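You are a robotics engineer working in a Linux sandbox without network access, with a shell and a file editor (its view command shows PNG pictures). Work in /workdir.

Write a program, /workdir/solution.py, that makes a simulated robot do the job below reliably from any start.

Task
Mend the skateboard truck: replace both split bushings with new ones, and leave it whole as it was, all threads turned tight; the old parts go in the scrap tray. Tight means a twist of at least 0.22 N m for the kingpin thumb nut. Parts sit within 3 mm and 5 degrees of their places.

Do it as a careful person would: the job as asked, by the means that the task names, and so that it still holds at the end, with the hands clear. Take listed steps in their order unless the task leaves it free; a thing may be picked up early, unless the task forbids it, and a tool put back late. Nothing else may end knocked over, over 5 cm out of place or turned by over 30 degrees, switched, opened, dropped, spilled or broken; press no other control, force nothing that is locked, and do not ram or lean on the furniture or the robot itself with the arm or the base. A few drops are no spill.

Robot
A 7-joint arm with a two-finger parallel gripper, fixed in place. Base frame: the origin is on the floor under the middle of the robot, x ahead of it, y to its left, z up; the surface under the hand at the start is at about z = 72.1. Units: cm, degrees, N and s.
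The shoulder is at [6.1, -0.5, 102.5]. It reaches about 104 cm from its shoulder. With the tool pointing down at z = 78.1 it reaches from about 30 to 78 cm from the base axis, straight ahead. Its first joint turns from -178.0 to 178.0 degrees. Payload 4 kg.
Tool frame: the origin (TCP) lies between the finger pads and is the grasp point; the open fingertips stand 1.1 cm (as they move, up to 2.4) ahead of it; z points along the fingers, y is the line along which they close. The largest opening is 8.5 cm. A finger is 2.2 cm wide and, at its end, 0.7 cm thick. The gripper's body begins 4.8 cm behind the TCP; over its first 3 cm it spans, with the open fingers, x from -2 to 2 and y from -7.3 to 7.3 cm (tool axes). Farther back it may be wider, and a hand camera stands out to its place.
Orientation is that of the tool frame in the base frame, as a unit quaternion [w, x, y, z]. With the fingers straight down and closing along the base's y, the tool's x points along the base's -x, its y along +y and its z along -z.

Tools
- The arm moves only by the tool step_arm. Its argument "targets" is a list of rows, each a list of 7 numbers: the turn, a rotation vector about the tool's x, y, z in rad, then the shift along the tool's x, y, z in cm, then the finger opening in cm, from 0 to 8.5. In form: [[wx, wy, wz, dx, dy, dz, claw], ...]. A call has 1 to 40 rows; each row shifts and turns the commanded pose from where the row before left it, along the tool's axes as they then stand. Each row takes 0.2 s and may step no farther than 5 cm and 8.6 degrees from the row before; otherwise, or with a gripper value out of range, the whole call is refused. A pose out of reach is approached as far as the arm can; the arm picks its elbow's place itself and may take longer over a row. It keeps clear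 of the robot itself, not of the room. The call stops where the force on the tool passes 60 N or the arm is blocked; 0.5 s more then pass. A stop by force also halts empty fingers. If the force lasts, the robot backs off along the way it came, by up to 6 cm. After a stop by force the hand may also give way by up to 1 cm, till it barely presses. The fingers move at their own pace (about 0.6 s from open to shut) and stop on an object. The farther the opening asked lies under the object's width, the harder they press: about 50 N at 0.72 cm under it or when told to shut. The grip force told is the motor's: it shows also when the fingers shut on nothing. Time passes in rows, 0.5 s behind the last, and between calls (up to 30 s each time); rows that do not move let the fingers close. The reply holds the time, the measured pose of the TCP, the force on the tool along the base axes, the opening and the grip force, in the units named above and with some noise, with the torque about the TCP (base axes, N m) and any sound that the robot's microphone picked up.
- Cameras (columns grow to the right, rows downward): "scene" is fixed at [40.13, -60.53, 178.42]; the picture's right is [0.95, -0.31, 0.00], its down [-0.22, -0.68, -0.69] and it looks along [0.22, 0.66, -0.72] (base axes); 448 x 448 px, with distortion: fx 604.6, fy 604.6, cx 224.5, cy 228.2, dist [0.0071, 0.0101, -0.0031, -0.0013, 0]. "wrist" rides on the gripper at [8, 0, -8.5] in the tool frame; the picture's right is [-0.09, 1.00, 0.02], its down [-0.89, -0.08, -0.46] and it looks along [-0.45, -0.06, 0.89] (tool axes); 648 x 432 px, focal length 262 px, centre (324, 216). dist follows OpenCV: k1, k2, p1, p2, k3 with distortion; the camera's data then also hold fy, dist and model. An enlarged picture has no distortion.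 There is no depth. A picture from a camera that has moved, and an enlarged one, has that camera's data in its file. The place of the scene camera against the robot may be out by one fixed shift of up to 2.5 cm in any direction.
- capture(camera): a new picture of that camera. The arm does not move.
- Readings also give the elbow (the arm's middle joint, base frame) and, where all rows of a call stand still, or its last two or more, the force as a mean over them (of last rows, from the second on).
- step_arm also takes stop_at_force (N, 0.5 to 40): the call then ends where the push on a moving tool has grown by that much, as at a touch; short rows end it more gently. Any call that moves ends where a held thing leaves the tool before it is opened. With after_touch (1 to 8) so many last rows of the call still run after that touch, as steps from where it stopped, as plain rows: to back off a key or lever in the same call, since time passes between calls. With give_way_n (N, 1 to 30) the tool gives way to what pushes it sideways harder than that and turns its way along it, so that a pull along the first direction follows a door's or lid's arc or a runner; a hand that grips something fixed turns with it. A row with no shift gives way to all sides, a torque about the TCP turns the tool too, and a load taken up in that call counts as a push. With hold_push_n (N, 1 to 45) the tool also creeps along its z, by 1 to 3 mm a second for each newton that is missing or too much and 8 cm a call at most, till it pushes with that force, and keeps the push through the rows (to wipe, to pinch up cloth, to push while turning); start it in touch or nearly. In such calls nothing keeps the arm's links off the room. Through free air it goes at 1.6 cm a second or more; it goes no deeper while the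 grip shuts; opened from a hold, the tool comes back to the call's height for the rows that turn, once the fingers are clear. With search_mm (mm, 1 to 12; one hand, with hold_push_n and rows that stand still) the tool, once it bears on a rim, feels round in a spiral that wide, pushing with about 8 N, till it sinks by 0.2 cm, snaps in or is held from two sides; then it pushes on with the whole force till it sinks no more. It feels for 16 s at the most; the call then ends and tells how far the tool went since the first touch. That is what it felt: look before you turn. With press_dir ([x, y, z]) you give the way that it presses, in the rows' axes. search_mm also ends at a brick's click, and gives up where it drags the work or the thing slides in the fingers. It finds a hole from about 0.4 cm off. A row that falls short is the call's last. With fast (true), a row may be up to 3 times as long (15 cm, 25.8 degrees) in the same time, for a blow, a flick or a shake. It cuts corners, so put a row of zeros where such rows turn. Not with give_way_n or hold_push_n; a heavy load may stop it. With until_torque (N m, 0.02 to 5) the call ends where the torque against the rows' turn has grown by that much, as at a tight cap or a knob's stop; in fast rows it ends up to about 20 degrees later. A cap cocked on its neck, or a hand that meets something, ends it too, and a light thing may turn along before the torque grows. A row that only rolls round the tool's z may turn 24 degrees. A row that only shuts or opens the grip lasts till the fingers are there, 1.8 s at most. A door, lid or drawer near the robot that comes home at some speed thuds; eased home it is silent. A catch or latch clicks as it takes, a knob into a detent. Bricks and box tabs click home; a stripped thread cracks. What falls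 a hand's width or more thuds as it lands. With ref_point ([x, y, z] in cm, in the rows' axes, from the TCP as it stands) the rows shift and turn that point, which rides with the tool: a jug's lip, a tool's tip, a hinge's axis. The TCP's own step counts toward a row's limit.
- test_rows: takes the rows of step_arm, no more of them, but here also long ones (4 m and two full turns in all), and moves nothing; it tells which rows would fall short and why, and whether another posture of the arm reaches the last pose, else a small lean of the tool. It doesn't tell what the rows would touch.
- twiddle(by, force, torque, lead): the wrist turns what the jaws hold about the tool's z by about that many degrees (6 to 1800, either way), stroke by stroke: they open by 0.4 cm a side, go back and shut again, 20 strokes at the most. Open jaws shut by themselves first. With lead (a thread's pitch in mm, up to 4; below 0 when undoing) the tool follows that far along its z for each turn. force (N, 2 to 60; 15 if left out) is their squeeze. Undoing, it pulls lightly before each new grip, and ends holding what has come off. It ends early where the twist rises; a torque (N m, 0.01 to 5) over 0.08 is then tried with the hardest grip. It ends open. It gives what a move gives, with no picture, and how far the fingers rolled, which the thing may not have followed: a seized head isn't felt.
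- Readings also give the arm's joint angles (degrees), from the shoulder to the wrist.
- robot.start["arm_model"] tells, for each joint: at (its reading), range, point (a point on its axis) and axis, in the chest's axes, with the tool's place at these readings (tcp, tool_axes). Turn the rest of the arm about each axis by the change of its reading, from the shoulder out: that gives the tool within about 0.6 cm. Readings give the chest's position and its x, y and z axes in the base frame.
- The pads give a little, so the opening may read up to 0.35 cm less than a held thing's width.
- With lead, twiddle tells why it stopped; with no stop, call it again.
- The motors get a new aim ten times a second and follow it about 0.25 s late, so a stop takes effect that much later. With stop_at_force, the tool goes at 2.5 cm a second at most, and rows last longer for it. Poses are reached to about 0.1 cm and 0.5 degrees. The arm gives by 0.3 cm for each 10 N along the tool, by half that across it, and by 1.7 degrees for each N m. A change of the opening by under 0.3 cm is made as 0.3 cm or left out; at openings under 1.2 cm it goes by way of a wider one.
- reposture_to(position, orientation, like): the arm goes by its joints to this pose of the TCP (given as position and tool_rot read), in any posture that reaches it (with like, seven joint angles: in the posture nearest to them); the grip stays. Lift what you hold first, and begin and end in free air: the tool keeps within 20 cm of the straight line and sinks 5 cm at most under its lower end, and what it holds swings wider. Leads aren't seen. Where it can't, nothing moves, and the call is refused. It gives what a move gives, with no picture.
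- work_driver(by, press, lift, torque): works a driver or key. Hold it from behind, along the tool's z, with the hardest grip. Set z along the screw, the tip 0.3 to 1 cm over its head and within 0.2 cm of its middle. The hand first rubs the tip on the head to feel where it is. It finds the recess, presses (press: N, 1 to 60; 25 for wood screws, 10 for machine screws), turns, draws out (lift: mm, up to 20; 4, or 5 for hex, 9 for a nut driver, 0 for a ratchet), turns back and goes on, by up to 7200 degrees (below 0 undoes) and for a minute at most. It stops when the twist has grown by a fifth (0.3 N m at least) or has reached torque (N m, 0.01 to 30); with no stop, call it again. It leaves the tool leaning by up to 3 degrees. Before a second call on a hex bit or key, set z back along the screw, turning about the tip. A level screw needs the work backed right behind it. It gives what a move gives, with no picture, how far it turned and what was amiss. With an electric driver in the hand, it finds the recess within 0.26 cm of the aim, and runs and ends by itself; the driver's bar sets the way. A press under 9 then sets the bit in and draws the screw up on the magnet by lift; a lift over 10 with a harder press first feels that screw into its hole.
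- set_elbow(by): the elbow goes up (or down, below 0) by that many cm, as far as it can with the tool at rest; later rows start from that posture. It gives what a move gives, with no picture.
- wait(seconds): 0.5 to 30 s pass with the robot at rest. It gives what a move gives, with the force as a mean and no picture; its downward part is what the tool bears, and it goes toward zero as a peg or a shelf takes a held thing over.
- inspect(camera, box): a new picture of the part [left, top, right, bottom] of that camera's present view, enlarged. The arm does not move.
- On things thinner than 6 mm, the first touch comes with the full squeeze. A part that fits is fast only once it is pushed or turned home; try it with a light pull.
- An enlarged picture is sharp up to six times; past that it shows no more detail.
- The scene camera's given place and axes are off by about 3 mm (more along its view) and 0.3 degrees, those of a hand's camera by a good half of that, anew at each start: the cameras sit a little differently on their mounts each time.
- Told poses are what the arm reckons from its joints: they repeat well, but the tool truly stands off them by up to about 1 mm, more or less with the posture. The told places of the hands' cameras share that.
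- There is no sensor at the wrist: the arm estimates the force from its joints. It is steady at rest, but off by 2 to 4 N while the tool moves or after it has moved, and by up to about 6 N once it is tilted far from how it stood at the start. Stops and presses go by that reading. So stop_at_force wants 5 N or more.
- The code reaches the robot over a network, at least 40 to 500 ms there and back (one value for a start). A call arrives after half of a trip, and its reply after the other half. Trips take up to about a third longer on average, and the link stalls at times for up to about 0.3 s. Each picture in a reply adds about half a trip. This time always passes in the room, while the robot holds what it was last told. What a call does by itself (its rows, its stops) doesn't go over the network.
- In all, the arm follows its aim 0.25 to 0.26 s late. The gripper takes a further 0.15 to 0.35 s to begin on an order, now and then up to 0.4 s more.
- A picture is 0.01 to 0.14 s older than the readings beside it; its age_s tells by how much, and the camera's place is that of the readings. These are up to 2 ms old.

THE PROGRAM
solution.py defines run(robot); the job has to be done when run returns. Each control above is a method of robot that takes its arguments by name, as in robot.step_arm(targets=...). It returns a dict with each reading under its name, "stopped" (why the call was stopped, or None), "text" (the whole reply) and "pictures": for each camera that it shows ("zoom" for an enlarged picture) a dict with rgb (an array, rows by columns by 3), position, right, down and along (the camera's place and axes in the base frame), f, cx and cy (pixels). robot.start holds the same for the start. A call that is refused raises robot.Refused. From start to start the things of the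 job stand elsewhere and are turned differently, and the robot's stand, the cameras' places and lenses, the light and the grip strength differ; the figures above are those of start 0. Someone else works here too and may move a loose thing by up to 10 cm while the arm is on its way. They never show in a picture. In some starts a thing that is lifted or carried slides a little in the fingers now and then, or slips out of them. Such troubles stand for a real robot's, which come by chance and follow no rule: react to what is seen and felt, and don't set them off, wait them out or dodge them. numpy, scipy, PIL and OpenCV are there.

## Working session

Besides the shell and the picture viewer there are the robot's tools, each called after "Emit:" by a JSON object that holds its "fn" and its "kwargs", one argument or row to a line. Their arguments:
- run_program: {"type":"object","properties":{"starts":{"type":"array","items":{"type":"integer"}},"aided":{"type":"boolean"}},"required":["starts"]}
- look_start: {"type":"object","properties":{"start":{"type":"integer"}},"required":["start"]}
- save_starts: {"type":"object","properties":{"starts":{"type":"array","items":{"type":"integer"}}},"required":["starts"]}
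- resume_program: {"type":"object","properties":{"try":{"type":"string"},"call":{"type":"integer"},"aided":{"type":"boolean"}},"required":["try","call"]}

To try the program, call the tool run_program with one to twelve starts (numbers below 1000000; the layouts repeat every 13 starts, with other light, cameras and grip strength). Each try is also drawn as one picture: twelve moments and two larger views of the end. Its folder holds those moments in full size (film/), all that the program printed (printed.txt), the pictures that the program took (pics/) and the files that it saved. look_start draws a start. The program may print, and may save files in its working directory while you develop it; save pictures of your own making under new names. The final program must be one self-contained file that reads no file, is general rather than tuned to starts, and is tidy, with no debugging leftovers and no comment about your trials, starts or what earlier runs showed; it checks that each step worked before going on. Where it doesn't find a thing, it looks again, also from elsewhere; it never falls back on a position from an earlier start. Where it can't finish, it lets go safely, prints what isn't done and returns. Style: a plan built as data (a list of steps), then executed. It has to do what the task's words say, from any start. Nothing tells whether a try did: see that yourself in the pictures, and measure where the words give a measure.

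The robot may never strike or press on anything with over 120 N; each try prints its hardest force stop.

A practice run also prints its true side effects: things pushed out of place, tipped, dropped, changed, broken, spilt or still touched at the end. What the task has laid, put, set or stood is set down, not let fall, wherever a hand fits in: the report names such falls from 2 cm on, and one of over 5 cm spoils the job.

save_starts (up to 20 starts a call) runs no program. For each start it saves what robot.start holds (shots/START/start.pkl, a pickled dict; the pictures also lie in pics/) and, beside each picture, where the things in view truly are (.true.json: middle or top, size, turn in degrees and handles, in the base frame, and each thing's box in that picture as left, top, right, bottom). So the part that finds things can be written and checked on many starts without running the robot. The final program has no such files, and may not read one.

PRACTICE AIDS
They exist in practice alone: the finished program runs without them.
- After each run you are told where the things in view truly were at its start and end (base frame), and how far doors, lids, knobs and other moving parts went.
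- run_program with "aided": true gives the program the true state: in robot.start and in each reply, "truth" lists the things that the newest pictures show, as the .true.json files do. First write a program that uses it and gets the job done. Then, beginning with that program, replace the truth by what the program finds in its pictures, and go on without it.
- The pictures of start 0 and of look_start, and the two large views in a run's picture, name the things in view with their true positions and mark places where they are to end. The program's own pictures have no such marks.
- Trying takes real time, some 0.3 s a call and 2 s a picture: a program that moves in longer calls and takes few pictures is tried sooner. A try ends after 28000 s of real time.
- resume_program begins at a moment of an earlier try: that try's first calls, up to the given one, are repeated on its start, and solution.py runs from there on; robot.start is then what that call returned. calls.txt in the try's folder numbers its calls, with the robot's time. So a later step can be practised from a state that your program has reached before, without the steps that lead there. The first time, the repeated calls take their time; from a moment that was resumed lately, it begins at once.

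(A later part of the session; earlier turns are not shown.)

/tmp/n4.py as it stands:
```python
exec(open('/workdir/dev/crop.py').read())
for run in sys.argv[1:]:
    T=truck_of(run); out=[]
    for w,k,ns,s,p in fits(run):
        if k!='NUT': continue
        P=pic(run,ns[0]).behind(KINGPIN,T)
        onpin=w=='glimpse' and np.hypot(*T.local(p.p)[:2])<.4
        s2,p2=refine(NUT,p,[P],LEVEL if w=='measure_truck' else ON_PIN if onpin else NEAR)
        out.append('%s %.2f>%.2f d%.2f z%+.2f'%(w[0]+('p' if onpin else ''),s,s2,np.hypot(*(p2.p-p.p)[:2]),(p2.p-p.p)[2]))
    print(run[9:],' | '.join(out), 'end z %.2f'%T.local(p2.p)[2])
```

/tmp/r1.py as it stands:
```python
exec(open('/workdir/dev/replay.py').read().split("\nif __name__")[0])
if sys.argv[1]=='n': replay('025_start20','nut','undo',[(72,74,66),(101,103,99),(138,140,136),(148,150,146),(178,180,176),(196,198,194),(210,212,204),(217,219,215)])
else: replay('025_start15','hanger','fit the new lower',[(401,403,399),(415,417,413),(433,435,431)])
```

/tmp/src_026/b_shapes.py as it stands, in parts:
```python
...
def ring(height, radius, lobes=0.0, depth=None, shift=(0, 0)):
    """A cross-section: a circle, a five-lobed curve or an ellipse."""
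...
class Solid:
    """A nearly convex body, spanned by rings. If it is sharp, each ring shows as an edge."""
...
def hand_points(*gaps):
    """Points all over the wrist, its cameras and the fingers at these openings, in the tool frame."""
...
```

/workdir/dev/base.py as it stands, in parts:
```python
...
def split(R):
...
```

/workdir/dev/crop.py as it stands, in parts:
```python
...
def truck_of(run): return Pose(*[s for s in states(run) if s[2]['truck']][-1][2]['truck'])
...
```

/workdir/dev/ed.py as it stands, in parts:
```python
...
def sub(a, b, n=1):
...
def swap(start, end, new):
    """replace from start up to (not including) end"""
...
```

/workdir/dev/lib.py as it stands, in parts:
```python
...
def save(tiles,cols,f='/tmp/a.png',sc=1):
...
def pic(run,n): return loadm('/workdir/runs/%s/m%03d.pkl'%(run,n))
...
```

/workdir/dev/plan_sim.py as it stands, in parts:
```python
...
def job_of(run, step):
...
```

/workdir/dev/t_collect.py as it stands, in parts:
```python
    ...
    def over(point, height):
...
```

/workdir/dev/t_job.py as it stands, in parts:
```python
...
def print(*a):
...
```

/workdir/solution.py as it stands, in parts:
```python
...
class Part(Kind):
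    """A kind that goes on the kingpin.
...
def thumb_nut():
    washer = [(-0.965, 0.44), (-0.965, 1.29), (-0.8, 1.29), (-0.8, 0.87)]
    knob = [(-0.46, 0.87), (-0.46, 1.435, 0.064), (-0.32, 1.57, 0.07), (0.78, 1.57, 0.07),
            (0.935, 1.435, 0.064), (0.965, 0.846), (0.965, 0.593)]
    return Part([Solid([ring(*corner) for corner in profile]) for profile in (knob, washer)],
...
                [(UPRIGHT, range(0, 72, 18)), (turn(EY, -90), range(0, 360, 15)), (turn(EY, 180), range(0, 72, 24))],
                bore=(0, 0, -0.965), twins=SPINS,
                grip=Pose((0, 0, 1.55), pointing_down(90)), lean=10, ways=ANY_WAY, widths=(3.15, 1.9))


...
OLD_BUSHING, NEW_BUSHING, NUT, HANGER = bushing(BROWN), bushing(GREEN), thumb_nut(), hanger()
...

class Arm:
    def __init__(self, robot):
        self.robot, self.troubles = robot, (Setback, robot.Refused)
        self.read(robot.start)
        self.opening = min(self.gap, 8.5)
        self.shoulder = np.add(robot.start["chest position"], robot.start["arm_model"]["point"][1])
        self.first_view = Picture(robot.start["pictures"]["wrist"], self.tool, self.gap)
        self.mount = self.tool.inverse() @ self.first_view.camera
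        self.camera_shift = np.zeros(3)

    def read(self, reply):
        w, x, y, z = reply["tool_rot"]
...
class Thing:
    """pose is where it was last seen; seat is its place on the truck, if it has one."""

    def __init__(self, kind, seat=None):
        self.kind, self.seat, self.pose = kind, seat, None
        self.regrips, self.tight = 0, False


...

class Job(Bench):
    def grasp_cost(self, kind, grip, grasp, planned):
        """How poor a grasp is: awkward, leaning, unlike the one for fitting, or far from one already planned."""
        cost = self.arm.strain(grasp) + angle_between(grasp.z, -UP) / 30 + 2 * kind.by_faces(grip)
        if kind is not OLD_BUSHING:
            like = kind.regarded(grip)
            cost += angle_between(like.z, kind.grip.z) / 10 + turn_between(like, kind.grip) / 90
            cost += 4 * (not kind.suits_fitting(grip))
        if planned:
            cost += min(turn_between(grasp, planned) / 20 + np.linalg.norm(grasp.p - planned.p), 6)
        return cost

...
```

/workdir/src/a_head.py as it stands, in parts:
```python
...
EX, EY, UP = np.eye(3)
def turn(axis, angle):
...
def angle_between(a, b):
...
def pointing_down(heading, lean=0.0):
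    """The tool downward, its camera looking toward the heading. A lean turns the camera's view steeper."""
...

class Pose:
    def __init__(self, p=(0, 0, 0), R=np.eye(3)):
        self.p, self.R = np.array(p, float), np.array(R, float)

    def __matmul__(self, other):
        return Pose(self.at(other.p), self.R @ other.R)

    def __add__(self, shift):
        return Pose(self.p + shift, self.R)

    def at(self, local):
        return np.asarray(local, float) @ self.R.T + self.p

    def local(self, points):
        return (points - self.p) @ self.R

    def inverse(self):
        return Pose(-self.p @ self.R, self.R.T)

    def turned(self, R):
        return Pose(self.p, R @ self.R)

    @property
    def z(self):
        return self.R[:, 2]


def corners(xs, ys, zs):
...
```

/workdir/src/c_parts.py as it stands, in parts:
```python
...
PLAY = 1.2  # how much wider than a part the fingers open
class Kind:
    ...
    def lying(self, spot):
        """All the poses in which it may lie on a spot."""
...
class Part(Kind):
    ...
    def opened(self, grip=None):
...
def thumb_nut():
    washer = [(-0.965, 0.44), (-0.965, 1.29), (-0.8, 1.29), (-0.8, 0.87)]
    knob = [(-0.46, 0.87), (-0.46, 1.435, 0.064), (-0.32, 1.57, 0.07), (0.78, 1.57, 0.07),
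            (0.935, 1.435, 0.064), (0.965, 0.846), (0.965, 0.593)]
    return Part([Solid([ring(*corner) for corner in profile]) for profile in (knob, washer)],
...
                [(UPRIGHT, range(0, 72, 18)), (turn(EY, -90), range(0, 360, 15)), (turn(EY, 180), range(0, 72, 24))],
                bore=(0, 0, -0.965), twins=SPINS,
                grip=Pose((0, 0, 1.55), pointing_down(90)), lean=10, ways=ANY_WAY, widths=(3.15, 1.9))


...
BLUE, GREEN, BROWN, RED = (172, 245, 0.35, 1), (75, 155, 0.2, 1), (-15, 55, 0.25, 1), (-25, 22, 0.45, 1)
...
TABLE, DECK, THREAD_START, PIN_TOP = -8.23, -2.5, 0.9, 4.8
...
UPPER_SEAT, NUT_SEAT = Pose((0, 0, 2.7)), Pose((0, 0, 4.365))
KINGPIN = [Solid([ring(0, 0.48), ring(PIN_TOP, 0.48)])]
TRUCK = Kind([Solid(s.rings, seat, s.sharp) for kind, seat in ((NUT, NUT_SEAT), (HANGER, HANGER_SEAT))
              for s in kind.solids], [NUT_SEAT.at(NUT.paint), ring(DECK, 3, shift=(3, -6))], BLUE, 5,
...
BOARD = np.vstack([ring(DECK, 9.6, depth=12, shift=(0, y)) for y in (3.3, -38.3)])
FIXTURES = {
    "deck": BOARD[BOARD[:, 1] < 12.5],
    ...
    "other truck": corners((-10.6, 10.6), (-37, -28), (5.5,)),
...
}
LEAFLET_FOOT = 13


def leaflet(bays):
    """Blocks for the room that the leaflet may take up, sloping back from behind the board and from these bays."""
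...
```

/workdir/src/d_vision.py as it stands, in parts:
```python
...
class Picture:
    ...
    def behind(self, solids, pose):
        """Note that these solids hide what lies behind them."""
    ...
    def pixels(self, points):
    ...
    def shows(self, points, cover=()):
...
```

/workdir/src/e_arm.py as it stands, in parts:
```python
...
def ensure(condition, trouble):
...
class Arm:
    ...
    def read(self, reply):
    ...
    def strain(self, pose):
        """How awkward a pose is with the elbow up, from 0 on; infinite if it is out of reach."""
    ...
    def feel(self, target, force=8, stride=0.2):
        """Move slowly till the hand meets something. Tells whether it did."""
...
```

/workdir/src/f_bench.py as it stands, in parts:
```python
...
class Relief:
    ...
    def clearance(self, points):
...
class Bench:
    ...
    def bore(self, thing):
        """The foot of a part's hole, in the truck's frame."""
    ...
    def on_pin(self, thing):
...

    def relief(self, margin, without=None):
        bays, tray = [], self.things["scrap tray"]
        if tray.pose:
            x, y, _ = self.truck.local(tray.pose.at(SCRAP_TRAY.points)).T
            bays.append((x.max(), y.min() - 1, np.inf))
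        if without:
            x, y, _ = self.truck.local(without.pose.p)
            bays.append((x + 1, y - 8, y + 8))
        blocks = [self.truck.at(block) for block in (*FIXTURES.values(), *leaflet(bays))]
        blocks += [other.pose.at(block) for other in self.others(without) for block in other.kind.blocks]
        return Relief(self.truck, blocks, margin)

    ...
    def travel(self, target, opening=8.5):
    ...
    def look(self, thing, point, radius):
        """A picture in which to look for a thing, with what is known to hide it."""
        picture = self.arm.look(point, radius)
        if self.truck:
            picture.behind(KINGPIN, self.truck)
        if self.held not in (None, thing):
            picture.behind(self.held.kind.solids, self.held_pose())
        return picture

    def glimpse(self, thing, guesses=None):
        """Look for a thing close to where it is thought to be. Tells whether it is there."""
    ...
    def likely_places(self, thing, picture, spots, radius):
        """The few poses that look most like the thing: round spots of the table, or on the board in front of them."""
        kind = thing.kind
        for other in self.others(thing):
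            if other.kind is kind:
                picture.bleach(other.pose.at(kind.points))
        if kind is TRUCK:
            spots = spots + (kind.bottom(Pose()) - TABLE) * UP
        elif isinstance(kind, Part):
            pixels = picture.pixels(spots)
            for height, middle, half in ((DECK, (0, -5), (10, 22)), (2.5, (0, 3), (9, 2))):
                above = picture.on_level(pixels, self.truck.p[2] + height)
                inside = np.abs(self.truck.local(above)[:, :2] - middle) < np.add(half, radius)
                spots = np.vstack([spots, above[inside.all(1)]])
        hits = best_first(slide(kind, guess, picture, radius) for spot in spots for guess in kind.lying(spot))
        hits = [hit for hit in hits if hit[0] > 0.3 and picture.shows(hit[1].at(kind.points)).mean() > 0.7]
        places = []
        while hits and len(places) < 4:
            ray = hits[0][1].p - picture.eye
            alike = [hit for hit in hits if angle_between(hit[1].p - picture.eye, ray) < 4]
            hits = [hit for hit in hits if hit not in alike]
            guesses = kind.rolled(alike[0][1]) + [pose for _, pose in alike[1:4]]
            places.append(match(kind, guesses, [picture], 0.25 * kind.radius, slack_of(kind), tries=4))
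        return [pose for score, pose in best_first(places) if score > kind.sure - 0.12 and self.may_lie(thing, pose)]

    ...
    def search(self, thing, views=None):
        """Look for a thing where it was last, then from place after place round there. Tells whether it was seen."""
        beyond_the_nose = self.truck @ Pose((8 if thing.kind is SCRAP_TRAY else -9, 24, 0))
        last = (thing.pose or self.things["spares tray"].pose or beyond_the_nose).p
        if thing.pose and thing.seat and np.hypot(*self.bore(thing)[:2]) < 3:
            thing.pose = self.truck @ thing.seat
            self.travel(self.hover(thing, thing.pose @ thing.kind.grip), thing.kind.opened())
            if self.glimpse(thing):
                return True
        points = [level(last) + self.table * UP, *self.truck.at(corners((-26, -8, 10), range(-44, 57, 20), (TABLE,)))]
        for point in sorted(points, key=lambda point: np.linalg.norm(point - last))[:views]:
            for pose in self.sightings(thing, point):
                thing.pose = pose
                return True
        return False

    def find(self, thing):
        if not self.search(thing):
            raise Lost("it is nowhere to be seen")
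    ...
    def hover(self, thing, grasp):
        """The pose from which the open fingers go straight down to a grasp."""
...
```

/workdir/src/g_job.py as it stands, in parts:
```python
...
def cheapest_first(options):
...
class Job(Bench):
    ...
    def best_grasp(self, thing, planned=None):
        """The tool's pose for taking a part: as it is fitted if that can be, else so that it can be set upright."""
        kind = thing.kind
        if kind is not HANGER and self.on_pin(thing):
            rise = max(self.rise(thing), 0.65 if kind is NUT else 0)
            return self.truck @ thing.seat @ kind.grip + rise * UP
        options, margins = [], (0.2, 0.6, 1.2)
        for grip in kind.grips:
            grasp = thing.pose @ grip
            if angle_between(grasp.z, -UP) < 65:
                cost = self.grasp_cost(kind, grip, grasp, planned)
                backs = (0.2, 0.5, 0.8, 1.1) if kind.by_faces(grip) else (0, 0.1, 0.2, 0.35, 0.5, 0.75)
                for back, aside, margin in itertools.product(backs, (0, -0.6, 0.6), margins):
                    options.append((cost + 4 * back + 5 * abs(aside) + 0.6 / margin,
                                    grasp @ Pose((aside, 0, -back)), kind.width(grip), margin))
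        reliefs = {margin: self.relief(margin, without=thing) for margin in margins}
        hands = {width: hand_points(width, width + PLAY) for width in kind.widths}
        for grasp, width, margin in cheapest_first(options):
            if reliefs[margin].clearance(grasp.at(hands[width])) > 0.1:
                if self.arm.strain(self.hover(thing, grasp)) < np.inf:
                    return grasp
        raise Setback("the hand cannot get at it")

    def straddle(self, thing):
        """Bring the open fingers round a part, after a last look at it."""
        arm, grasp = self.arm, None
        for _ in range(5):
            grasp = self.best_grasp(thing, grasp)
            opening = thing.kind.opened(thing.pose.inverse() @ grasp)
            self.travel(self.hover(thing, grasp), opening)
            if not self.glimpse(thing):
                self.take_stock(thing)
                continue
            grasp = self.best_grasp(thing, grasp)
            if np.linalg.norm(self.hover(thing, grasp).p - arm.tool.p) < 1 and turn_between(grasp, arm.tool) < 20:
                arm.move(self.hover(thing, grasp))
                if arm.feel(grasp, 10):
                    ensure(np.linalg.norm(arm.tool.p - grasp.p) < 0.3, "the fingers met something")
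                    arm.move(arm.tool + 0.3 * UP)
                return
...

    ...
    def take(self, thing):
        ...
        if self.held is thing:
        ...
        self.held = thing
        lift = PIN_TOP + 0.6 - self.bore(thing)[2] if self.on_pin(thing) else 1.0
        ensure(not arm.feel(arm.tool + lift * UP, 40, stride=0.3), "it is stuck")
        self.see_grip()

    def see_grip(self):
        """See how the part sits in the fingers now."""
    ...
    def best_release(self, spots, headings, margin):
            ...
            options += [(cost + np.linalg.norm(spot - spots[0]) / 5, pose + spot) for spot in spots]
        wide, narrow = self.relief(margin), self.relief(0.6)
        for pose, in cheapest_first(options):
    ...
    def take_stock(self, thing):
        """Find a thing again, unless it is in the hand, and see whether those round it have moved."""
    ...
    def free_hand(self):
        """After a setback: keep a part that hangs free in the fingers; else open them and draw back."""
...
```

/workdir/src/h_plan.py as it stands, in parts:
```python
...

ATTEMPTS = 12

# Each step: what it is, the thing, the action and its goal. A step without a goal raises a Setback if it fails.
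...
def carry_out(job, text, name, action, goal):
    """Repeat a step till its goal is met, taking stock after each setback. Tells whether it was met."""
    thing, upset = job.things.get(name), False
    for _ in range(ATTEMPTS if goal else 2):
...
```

View /tmp/a.png

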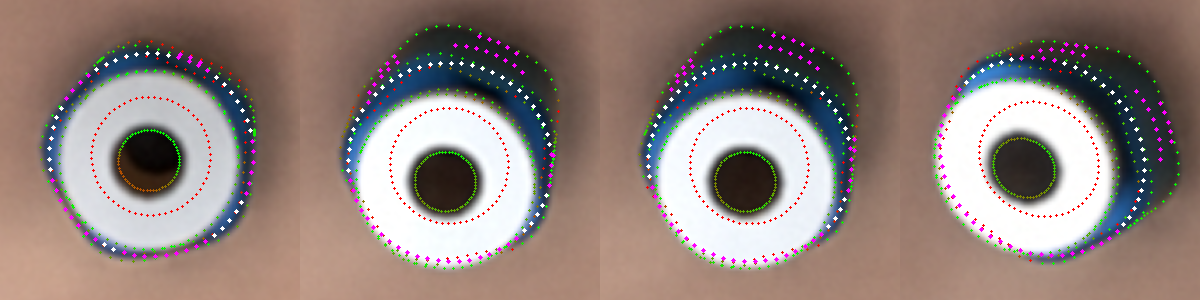

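```bash
cd /workdir && python3 - <<'EOF'
exec(open('/workdir/dev/ed.py').read())
sub('washer = [(-0.965, 0.44), (-0.965, 1.29), (-0.8, 1.29), (-0.8, 0.87)]','washer = [(-0.965, 0.5), (-0.965, 1.29), (-0.76, 1.29), (-0.76, 0.87)]')
sub('[ring(-0.35, 1.5), ring(0.3, 1.5), ring(0.82, 1.48), ring(0.95, 1.15)[::2]], BLUE, 14,','[ring(-0.39, 1.45, 0.06), ring(0.25, 1.5)[::2], ring(0.85, 1.45, 0.06), ring(0.95, 1.15)[::3]], BLUE, 14,')
sub('(turn(EY, 180), range(0, 72, 24))','(turn(EY, 180), range(0, 72, 18))')
EOF
sed -i 's/\[-3:\]/[-4:]/' /tmp/u1.py; python3 /tmp/u1.py; python3 /tmp/n5.py 026_start100 026_start103 026_start108; python3 /tmp/r1.py n | cut -c1-100;  python3 /tmp/n4.py 026_start100 026_start103
```

```text
066 slide 0.87  0.61: 0.68 0.56 0.72 1.9607843137254901
114 slide 0.88  0.69: 0.72 0.65 0.71 1.9868421052631577
115 slide 0.87  0.71: 0.74 0.68 0.71 1.9868421052631577
118 slide 0.82  0.72: 0.76 0.69 0.67 2.0344827586206895
0.91 0.93 0.92
0.88 0.89 0.92
0.91 0.93 0.92
(72, 74, 66) [(array([-15.6, -19.6,  -7. ]), 0.49)] 2s
    0.67 [-15.607 -19.663  -6.583] [-0.302 -0.953 -0.008] up [ 0.992  0.124 -0.008]
(101, 103, 99) [(array([ -0.9, -23.4,  -6.5]), 0.41)] 3s
(138, 140, 136) [(array([-15.6, -19.4,  -6.8]), 0.49)] 2s
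    0.66 [-15.657 -19.622  -6.768] [-0.298 -0.955  0.01 ] up [0.994 0.106 0.01 ]
(148, 150, 146) [(array([-15.7, -19.9,  -7. ]), 0.57)] 2s
    0.65 [-15.616 -19.649  -6.565] [-0.303 -0.953 -0.009] up [ 0.986  0.168 -0.009]
(178, 180, 176) [(array([-15.8, -19.9,  -7.2]), 0.64)] 3s
    0.68 [-15.632 -19.646  -6.659] [-0.299 -0.954 -0.007] up [ 0.992  0.128 -0.007]
(196, 198, 194) [(array([-15.6, -19.9,  -7.3]), 0.63)] 1s
    0.68 [-15.638 -19.66   -6.65 ] [-0.307 -0.952 -0.001] up [ 0.992  0.125 -0.001]
(210, 212, 204) [] 4s
(217, 219, 215) [(array([  7.9, -31.8,  -6.6]), 0.48), (array([  6. , -26.9,  -1.3]), 0.47)] 3s
100 m 0.86>0.86 d0.04 z+0.06 | m 0.89>0.92 d0.04 z+0.05 | m 0.90>0.93 d0.03 z+0.05 | gp 0.86>0.86 d0.01 z+0.00 | gp 0.86>0.85 d0.01 z+0.01 | gp 0.88>0.91 d0.01 z+0.00 | s 0.87>0.89 d0.03 z+0.03 | s 0.88>0.90 d0.01 z+0.01 | g 0.91>0.92 d0.03 z+0.03 | g 0.84>0.85 d0.03 z+0.04 | s 0.87>0.90 d0.03 z+0.02 | s 0.88>0.89 d0.04 z+0.03 | gp 0.88>0.86 d0.01 z+0.01 | gp 0.89>0.90 d0.01 z+0.00 | gp 0.87>0.90 d0.01 z+0.00 | gp 0.88>0.90 d0.01 z+0.00 | gp 0.84>0.89 d0.01 z+0.00 | gp 0.85>0.88 d0.00 z+0.00 end z 4.39
103 m 0.81>0.82 d0.04 z+0.06 | m 0.88>0.91 d0.03 z+0.05 | m 0.88>0.90 d0.04 z+0.05 | gp 0.86>0.87 d0.01 z+0.00 | gp 0.84>0.89 d0.01 z+0.00 | gp 0.82>0.83 d0.01 z+0.01 | s 0.86>0.86 d0.02 z+0.02 | s 0.86>0.89 d0.02 z+0.02 | g 0.87>0.89 d0.02 z+0.02 | g 0.86>0.87 d0.03 z+0.04 | s 0.84>0.86 d0.04 z+0.04 | s 0.85>0.86 d0.03 z+0.03 | gp 0.87>0.90 d0.00 z+0.00 | gp 0.88>0.91 d0.00 z+0.00 | gp 0.84>0.87 d0.00 z+0.00 | gp 0.84>0.88 d0.00 z+0.00 | gp 0.84>0.88 d0.00 z+0.00 | gp 0.84>0.87 d0.00 z+0.00 | gp 0.82>0.83 d0.01 z+0.01 end z 4.34
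```

```bash
cd /workdir && cat > /tmp/d1.py <<'EOF'
exec(open('/workdir/dev/crop.py').read())
tiles=[]
for run,n in (('027_start25',194),('027_start25',196),('027_start25',200),('027_start19',100),('027_start4',225),('027_start4',223)):
    T=truck_of(run); P=pic(run,n); im=np.ascontiguousarray(P.raw).copy()
    for dz,c in ((-1.3,(255,0,255)),):
        B=BOARD[ConvexHull(BOARD[:,:2]).vertices]; B=np.linspace(B,np.roll(B,1,0),20).reshape(-1,3)
        for u,v in P.pixels(T.at(B+dz*UP)): cv2.circle(im,(int(u),int(v)),1,c,-1)
    tiles.append(im)
save(tiles,3,sc=.6)
EOF
python3 /tmp/d1.py
```

```text
(no output)
```

View /tmp/a.png

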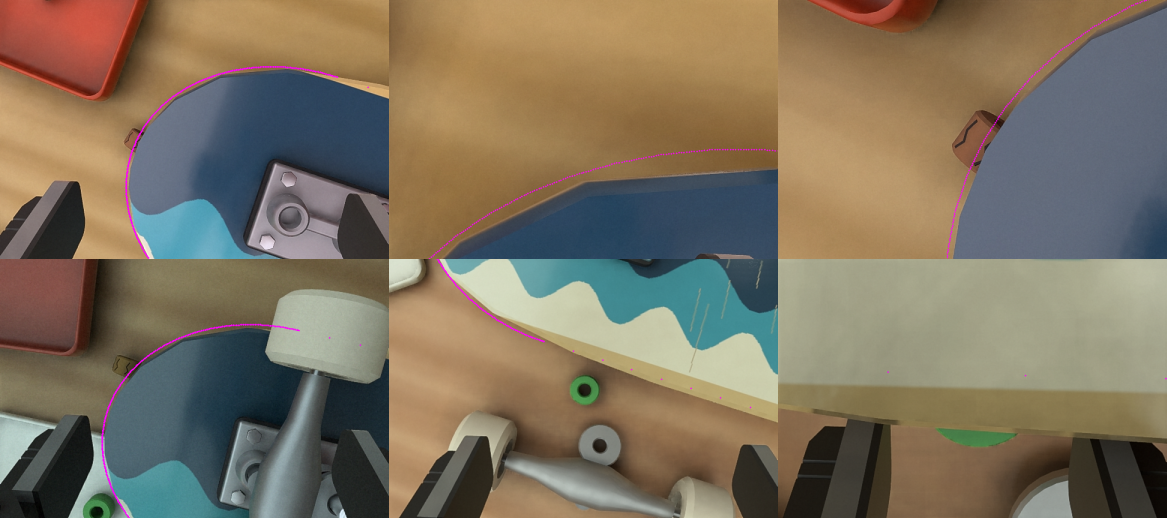

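```bash
cd /workdir && cat > /tmp/e6.py <<'EOF'
exec(open('/workdir/dev/ed.py').read())
sub('''KINGPIN = [Solid([ring(0, 0.48), ring(PIN_TOP, 0.48)])]
''','')
sub('''FIXTURES = {''','''PIN_AND_BOARD = [Solid([ring(0, 0.48), ring(PIN_TOP, 0.48)]), Solid([BOARD - 1.5 * UP, BOARD - 1.1 * UP])]
FIXTURES = {''')
sub('picture.behind(KINGPIN,','picture.behind(PIN_AND_BOARD,')
sub('''    "edge of the table": corners((-70, -36.5), (-70, 70), (TABLE + 3,)),
}
LEAFLET_FOOT = 13
''','''}
OFF_THE_TABLE = corners((-70, -36.5), (-70, 70), (TABLE + 3,))
LEAFLET_FOOT, ROOM_UNDER_BOARD = 13, 2.8
''')
sub('''    def relief(self, margin, without=None):
''','''    def relief(self, margin, without=None, fixtures=FIXTURES.values()):
''')
sub('for block in (*FIXTURES.values(), *leaflet(bays))]','for block in (*fixtures, *leaflet(bays))]')
sub('wide, narrow = self.relief(margin), self.relief(0.6)','wide, narrow = self.relief(margin, fixtures=[*FIXTURES.values(), OFF_THE_TABLE]), self.relief(0.6)')
swap('''        reliefs = {margin: self.relief(margin, without=thing)''','''                if self.arm.strain(self.hover(thing, grasp))''','''        over = {margin: self.relief(margin, without=thing) for margin in margins}
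        under = {margin: self.relief(margin, without=thing, fixtures=[]) for margin in margins}
        hands = {width: hand_points(width, width + PLAY) for width in kind.widths}
        for grasp, width, margin in cheapest_first(options):
            hand = grasp.at(hands[width])
            high = hand[hand[:, 2] > self.table + ROOM_UNDER_BOARD]
            if over[margin].clearance(high) > 0.1 and under[margin].clearance(hand) > 0.1:
''')
sub('picture.shows(hit[1].at(kind.points)).mean() > 0.7]','picture.shows(hit[1].at(kind.points)).mean() > 0.5]')
swap('''    def straddle(self, thing):''','''            grasp = self.best_grasp(thing, grasp)
            if np.linalg''','''    def straddle(self, thing):
        """Bring the open fingers round a part, after a last look at it, from elsewhere if it is hidden from there."""
        arm, grasp, confirmed = self.arm, None, False
        for _ in range(5):
            grasp, place = self.best_grasp(thing, grasp), thing.pose.p
            opening = thing.kind.opened(thing.pose.inverse() @ grasp)
            self.travel(self.hover(thing, grasp), opening)
            if not self.glimpse(thing) and not confirmed:
                self.take_stock(thing)
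                confirmed = np.linalg.norm(thing.pose.p - place) < 0.7
                continue
''')
swap('''        lift = PIN_TOP + 0.6 - self.bore(thing)[2] if''','''        self.see_grip()

    def see_grip''','''        lift = -(1 + angle_between(arm.tool.z, -UP) / 15) * arm.tool.z
        if self.on_pin(thing):
            lift = (PIN_TOP + 0.6 - self.bore(thing)[2]) * UP
        ensure(not arm.feel(arm.tool + lift, 40, stride=0.3), "it is stuck")
''')
swap('''    thing, upset = job.things.get(name), False''','''    return False


def give_up''','''    thing, upset, setbacks = job.things.get(name), False, []
    for _ in range(ATTEMPTS if goal else 2):
        try:
            if upset:
                job.free_hand()
                if goal:
                    job.take_stock(thing)
            if not (goal and goal(job, thing)):
                action(job, thing)
            if not goal or goal(job, thing):
                return True
            upset = False
        except job.arm.troubles as trouble:
            print(f"Setback ({text}): {trouble}")
            setbacks.append(str(trouble))
            if isinstance(trouble, Lost) or setbacks.count(str(trouble)) == REPEATS:
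                break
            upset = True
''')
sub('ATTEMPTS = 12\n','ATTEMPTS, REPEATS = 12, 5  # how often a step is tried, and how often the same setback is put up with\n')
EOF
python3 /tmp/e6.py; sed -i 's/KINGPIN/PIN_AND_BOARD/g' dev/replay.py /tmp/n4.py
cat > /tmp/g1.py <<'EOF'
exec(open('/workdir/dev/plan_sim.py').read().split("if __name__")[0])
rng=np.random.default_rng(0)
for run,name,step,xy in (('027_start25','old lower','scrap the lower',(0.5,15.5)),('027_start19','old upper','if it fell',(4,15.1)),('027_start13','old upper','if it fell',(-36.7,46.6)),('027_start25','old lower','scrap the lower',(0.5,14)),('027_start25','old lower','scrap the lower',(-9,-17)),('025_start18','old upper','take the upper',(15.4,0)),('025_start19','old upper','take the upper',(18.6,14.7))):
    job=job_of(run,step); th=job.things[name]; out=[]
    for pose in th.kind.lying(job.truck.at((*xy,TABLE)))[::3]:
        th.pose=pose; t=time.time()
        try: g=job.best_grasp(th); out.append('l%.0f %s'%(angle_between(g.z,-UP),(g.inverse()@pose).p.round(1)))
        except Setback: out.append('NO %.0fs'%(time.time()-t))
    print(run,xy,out)
EOF
python3 /tmp/g1.py
```

```text
027_start25 (0.5, 15.5) ['NO 1s', 'NO 0s', 'l45 [0.6 0.  2.7]', 'NO 0s', 'NO 0s']
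027_start19 (4, 15.1) ['NO 0s', 'NO 0s', 'NO 0s', 'l21 [-0.6  0.   2.4]', 'NO 0s']
027_start13 (-36.7, 46.6) ['l0 [0.  0.  1.8]', 'l0 [0.  0.  1.8]', 'l0 [0.  0.  1.8]', 'l0 [0.  0.  1.8]', 'l0 [0.  0.  1.8]']
027_start25 (0.5, 14) ['NO 1s', 'NO 0s', 'NO 0s', 'NO 0s', 'NO 0s']
027_start25 (-9, -17) ['NO 1s', 'NO 0s', 'NO 0s', 'NO 0s', 'NO 1s']
025_start18 (15.4, 0) ['NO 0s', 'NO 0s', 'NO 0s', 'NO 0s', 'NO 0s']
025_start19 (18.6, 14.7) ['l30 [0.  0.  2.4]', 'l45 [-0.6 -0.   2.6]', 'NO 0s', 'l45 [-0.6 -0.   2.7]', 'NO 0s']
```

```bash
cd /workdir && sed -i 's/LEAFLET_FOOT, ROOM_UNDER_BOARD = 13, 2.8/LEAFLET_FOOT, ROOM_UNDER_BOARD = 13, 3.4/' src/c_parts.py && python3 /tmp/g1.py; cat > /tmp/g2.py <<'EOF'
exec(open('/workdir/dev/plan_sim.py').read().split("if __name__")[0])
job=job_of('027_start25','scrap the lower'); th=job.things['old lower']; T=job.truck
th.pose=th.kind.lying(T.at((.5,15.5,TABLE)))[0]
over=job.relief(.2,without=th); under=job.relief(.2,without=th,fixtures=[]); H=hand_points(2.35,3.55)
print(T.local(job.things['scrap tray'].pose.p), T.local(job.arm.shoulder))
for hd in range(0,360,30):
    row=[]
    for lean in (-45,-30,30,45):
        R=T.R@pointing_down(hd,lean); g=Pose(th.pose.p-2.5*R[:,2],R); h=g.at(H)
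        row.append('%4.1f %4.1f %4.1f'%(job.arm.strain(g),over.clearance(h[h[:,2]>job.table+3.4]),under.clearance(h)))
    print(hd,' | '.join(row))
EOF
python3 /tmp/g2.py
```

```text
027_start25 (0.5, 15.5) ['NO 1s', 'NO 0s', 'l45 [0.6 0.  3. ]', 'NO 0s', 'l45 [0.6 0.  2.6]']
027_start19 (4, 15.1) ['NO 0s', 'NO 0s', 'NO 0s', 'l21 [-0.6  0.   2.4]', 'NO 0s']
027_start13 (-36.7, 46.6) ['l0 [0.  0.  1.8]', 'l0 [0.  0.  1.8]', 'l0 [0.  0.  1.8]', 'l0 [0.  0.  1.8]', 'l0 [0.  0.  1.8]']
027_start25 (0.5, 14) ['NO 1s', 'NO 0s', 'NO 0s', 'NO 0s', 'NO 0s']
027_start25 (-9, -17) ['NO 1s', 'NO 0s', 'NO 0s', 'NO 0s', 'NO 0s']
025_start18 (15.4, 0) ['NO 0s', 'NO 0s', 'NO 0s', 'NO 0s', 'NO 0s']
025_start19 (18.6, 14.7) ['l30 [0.  0.  2.4]', 'l45 [-0.6 -0.   2.6]', 'NO 0s', 'l45 [-0.6 -0.   2.7]', 'NO 0s']
[ 8.321 25.801 -8.229] [-66.165  -8.643  22.59 ]
0  inf -2.3 -1.2 |  0.8 -2.3  0.3 |  inf -2.3 -1.8 |  inf -15.3 -15.3
30  inf -2.3 -0.0 |  inf -2.3  0.3 |  inf -1.5  0.3 |  inf -11.3 -11.3
60  1.0 -4.4 -0.0 |  0.6 -3.4  0.3 |  inf -1.5  0.3 |  inf  0.8  0.0
90  0.5 -9.1 -0.0 |  0.4 -7.9  0.3 |  inf  0.5  0.3 |  inf  0.5 -0.5
120  inf -3.6 -0.7 |  inf -2.8  0.3 |  0.6 -1.5  0.3 |  0.8 -1.6  0.0
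150  inf -18.1 -18.1 |  inf -4.8 -4.8 |  0.6 -1.6  0.3 |  1.2 -1.6  0.0
180  inf -18.1 -18.1 |  inf -6.8 -6.8 |  0.5 -2.3  0.3 |  inf -2.3  0.0
210  inf -16.7 -16.7 |  inf -2.8 -2.8 |  inf -2.3  0.3 |  inf -2.3  0.0
240  inf  0.6 -3.0 |  inf -1.5  0.3 |  0.6 -2.3  0.3 |  1.6 -3.6  0.0
270  inf  0.5 -3.0 |  inf  0.5  0.3 |  0.6 -2.3  0.3 |  0.9 -2.8  0.0
300  0.5 -1.6 -0.0 |  0.4 -1.5  0.3 |  inf -2.3  0.3 |  inf -3.6  0.0
330  0.7 -1.6 -1.2 |  0.6 -1.6  0.3 |  inf -2.3  0.2 |  inf -15.3 -15.3
```

```bash
cd /workdir && cat dev/build.sh && dev/build.sh && awk 'length>120{print FILENAME":"FNR": "$0}' src/*.py; python3 -m pyflakes solution.py; python3 -m pycodestyle --max-line-length=120 solution.py | head; python3 - <<'EOF'
import ast,re,collections
s=open('/workdir/solution.py').read(); t=ast.parse(s)
names=[n.name for n in ast.walk(t) if isinstance(n,(ast.FunctionDef,ast.ClassDef))]+[n.id for n in ast.walk(t) if isinstance(n,ast.Name) and isinstance(n.ctx,ast.Store) and n.id.isupper()]+[n.attr for n in ast.walk(t) if isinstance(n,ast.Attribute) and isinstance(n.ctx,ast.Store)]
print([n for n in set(names) if len(re.findall(r'\b'+n+r'\b',s))<2])
print(len(re.findall(r'\n\n\n\n',s)))
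EOF
```

```text
#!/bin/bash
# usage: build.sh [tail files...]
cd /workdir; cat src/*.py "$@" > solution.py; python3 -m py_compile solution.py && wc -l solution.py
1328 solution.py
src/c_parts.py:104:                 [ring(-0.39, 1.45, 0.06), ring(0.25, 1.5)[::2], ring(0.85, 1.45, 0.06), ring(0.95, 1.15)[::3]], BLUE, 14,
src/g_job.py:158:         ensure(touched and self.arm.tool.p[2] < release.p[2] + 0.9 + self.sag, "it did not come to stand where it should")
src/g_job.py:209:         seats = [self.truck @ thing.seat @ Pose(start * UP, turn(UP, yaw)) for yaw in ((0,) if kind is HANGER else (0, 180))]
['__matmul__', 'run', '__add__']
1
python3.13: No module named pyflakes
python3.13: No module named pycodestyle
```

```bash
cd /workdir && cat > /tmp/e7.py <<'EOF'
exec(open('/workdir/dev/ed.py').read())
sub('''    return Part([Solid([ring(*corner) for corner in profile]) for profile in (knob, washer)],
                [ring(-0.39, 1.45, 0.06), ring(0.25, 1.5)[::2], ring(0.85, 1.45, 0.06), ring(0.95, 1.15)[::3]], BLUE, 14,
''','''    paint = [ring(-0.39, 1.45, 0.06), ring(0.25, 1.5)[::2], ring(0.85, 1.45, 0.06), ring(0.95, 1.15)[::3]]
    return Part([Solid([ring(*corner) for corner in profile]) for profile in (knob, washer)], paint, BLUE, 14,
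''')
sub('''        ensure(touched and self.arm.tool.p[2] < release.p[2] + 0.9 + self.sag, "it did not come to stand where it should")
''','''        early = self.arm.tool.p[2] - release.p[2]
        ensure(touched and early < 0.9 + self.sag, "it did not come to stand where it should")
''')
sub('''        seats = [self.truck @ thing.seat @ Pose(start * UP, turn(UP, yaw)) for yaw in ((0,) if kind is HANGER else (0, 180))]
''','''        yaws = (0,) if kind is HANGER else (0, 180)
        seats = [self.truck @ thing.seat @ Pose(start * UP, turn(UP, yaw)) for yaw in yaws]
''')
sub('''    """pose is where it was last seen; seat is its place on the truck, if it has one."""''','''    """One thing of a kind. pose is where it was last seen; seat is its place on the truck, if it has one."""''')
sub('''class Job(Bench):
''','''class Job(Bench):
    """The actions that the plan is made of, and their goals."""

''')
sub('''class Arm:
''','''class Arm:
    """The robot's arm, hand and wrist camera."""

''')
sub('''class Pose:
''','''class Pose:
    """A place p and an orientation R."""

''')
s=open('/workdir/src/a_head.py').read().rstrip('\n')+'\n'; open('/workdir/src/a_head.py','w').write(s)
EOF
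python3 /tmp/e7.py; dev/build.sh; awk 'length>120' solution.py; grep -c "" solution.py; python3 - <<'EOF'
import re
s=open('/workdir/solution.py').read(); print(len(re.findall(r'\n\n\n\n',s)), re.findall(r'.*print\(.*',s), re.findall(r'open\(',s))
EOF
cp -r src /tmp/src_028
```

```text
1335 solution.py
1335
0 ['            print(f"Setback ({text}): {trouble}")', '            print("Not done: " + "; ".join(text for text, *_ in PLAN[index:]))', '    print("Done: both bushings are replaced, the nut is tight and the old ones lie in the scrap tray.")'] []
```

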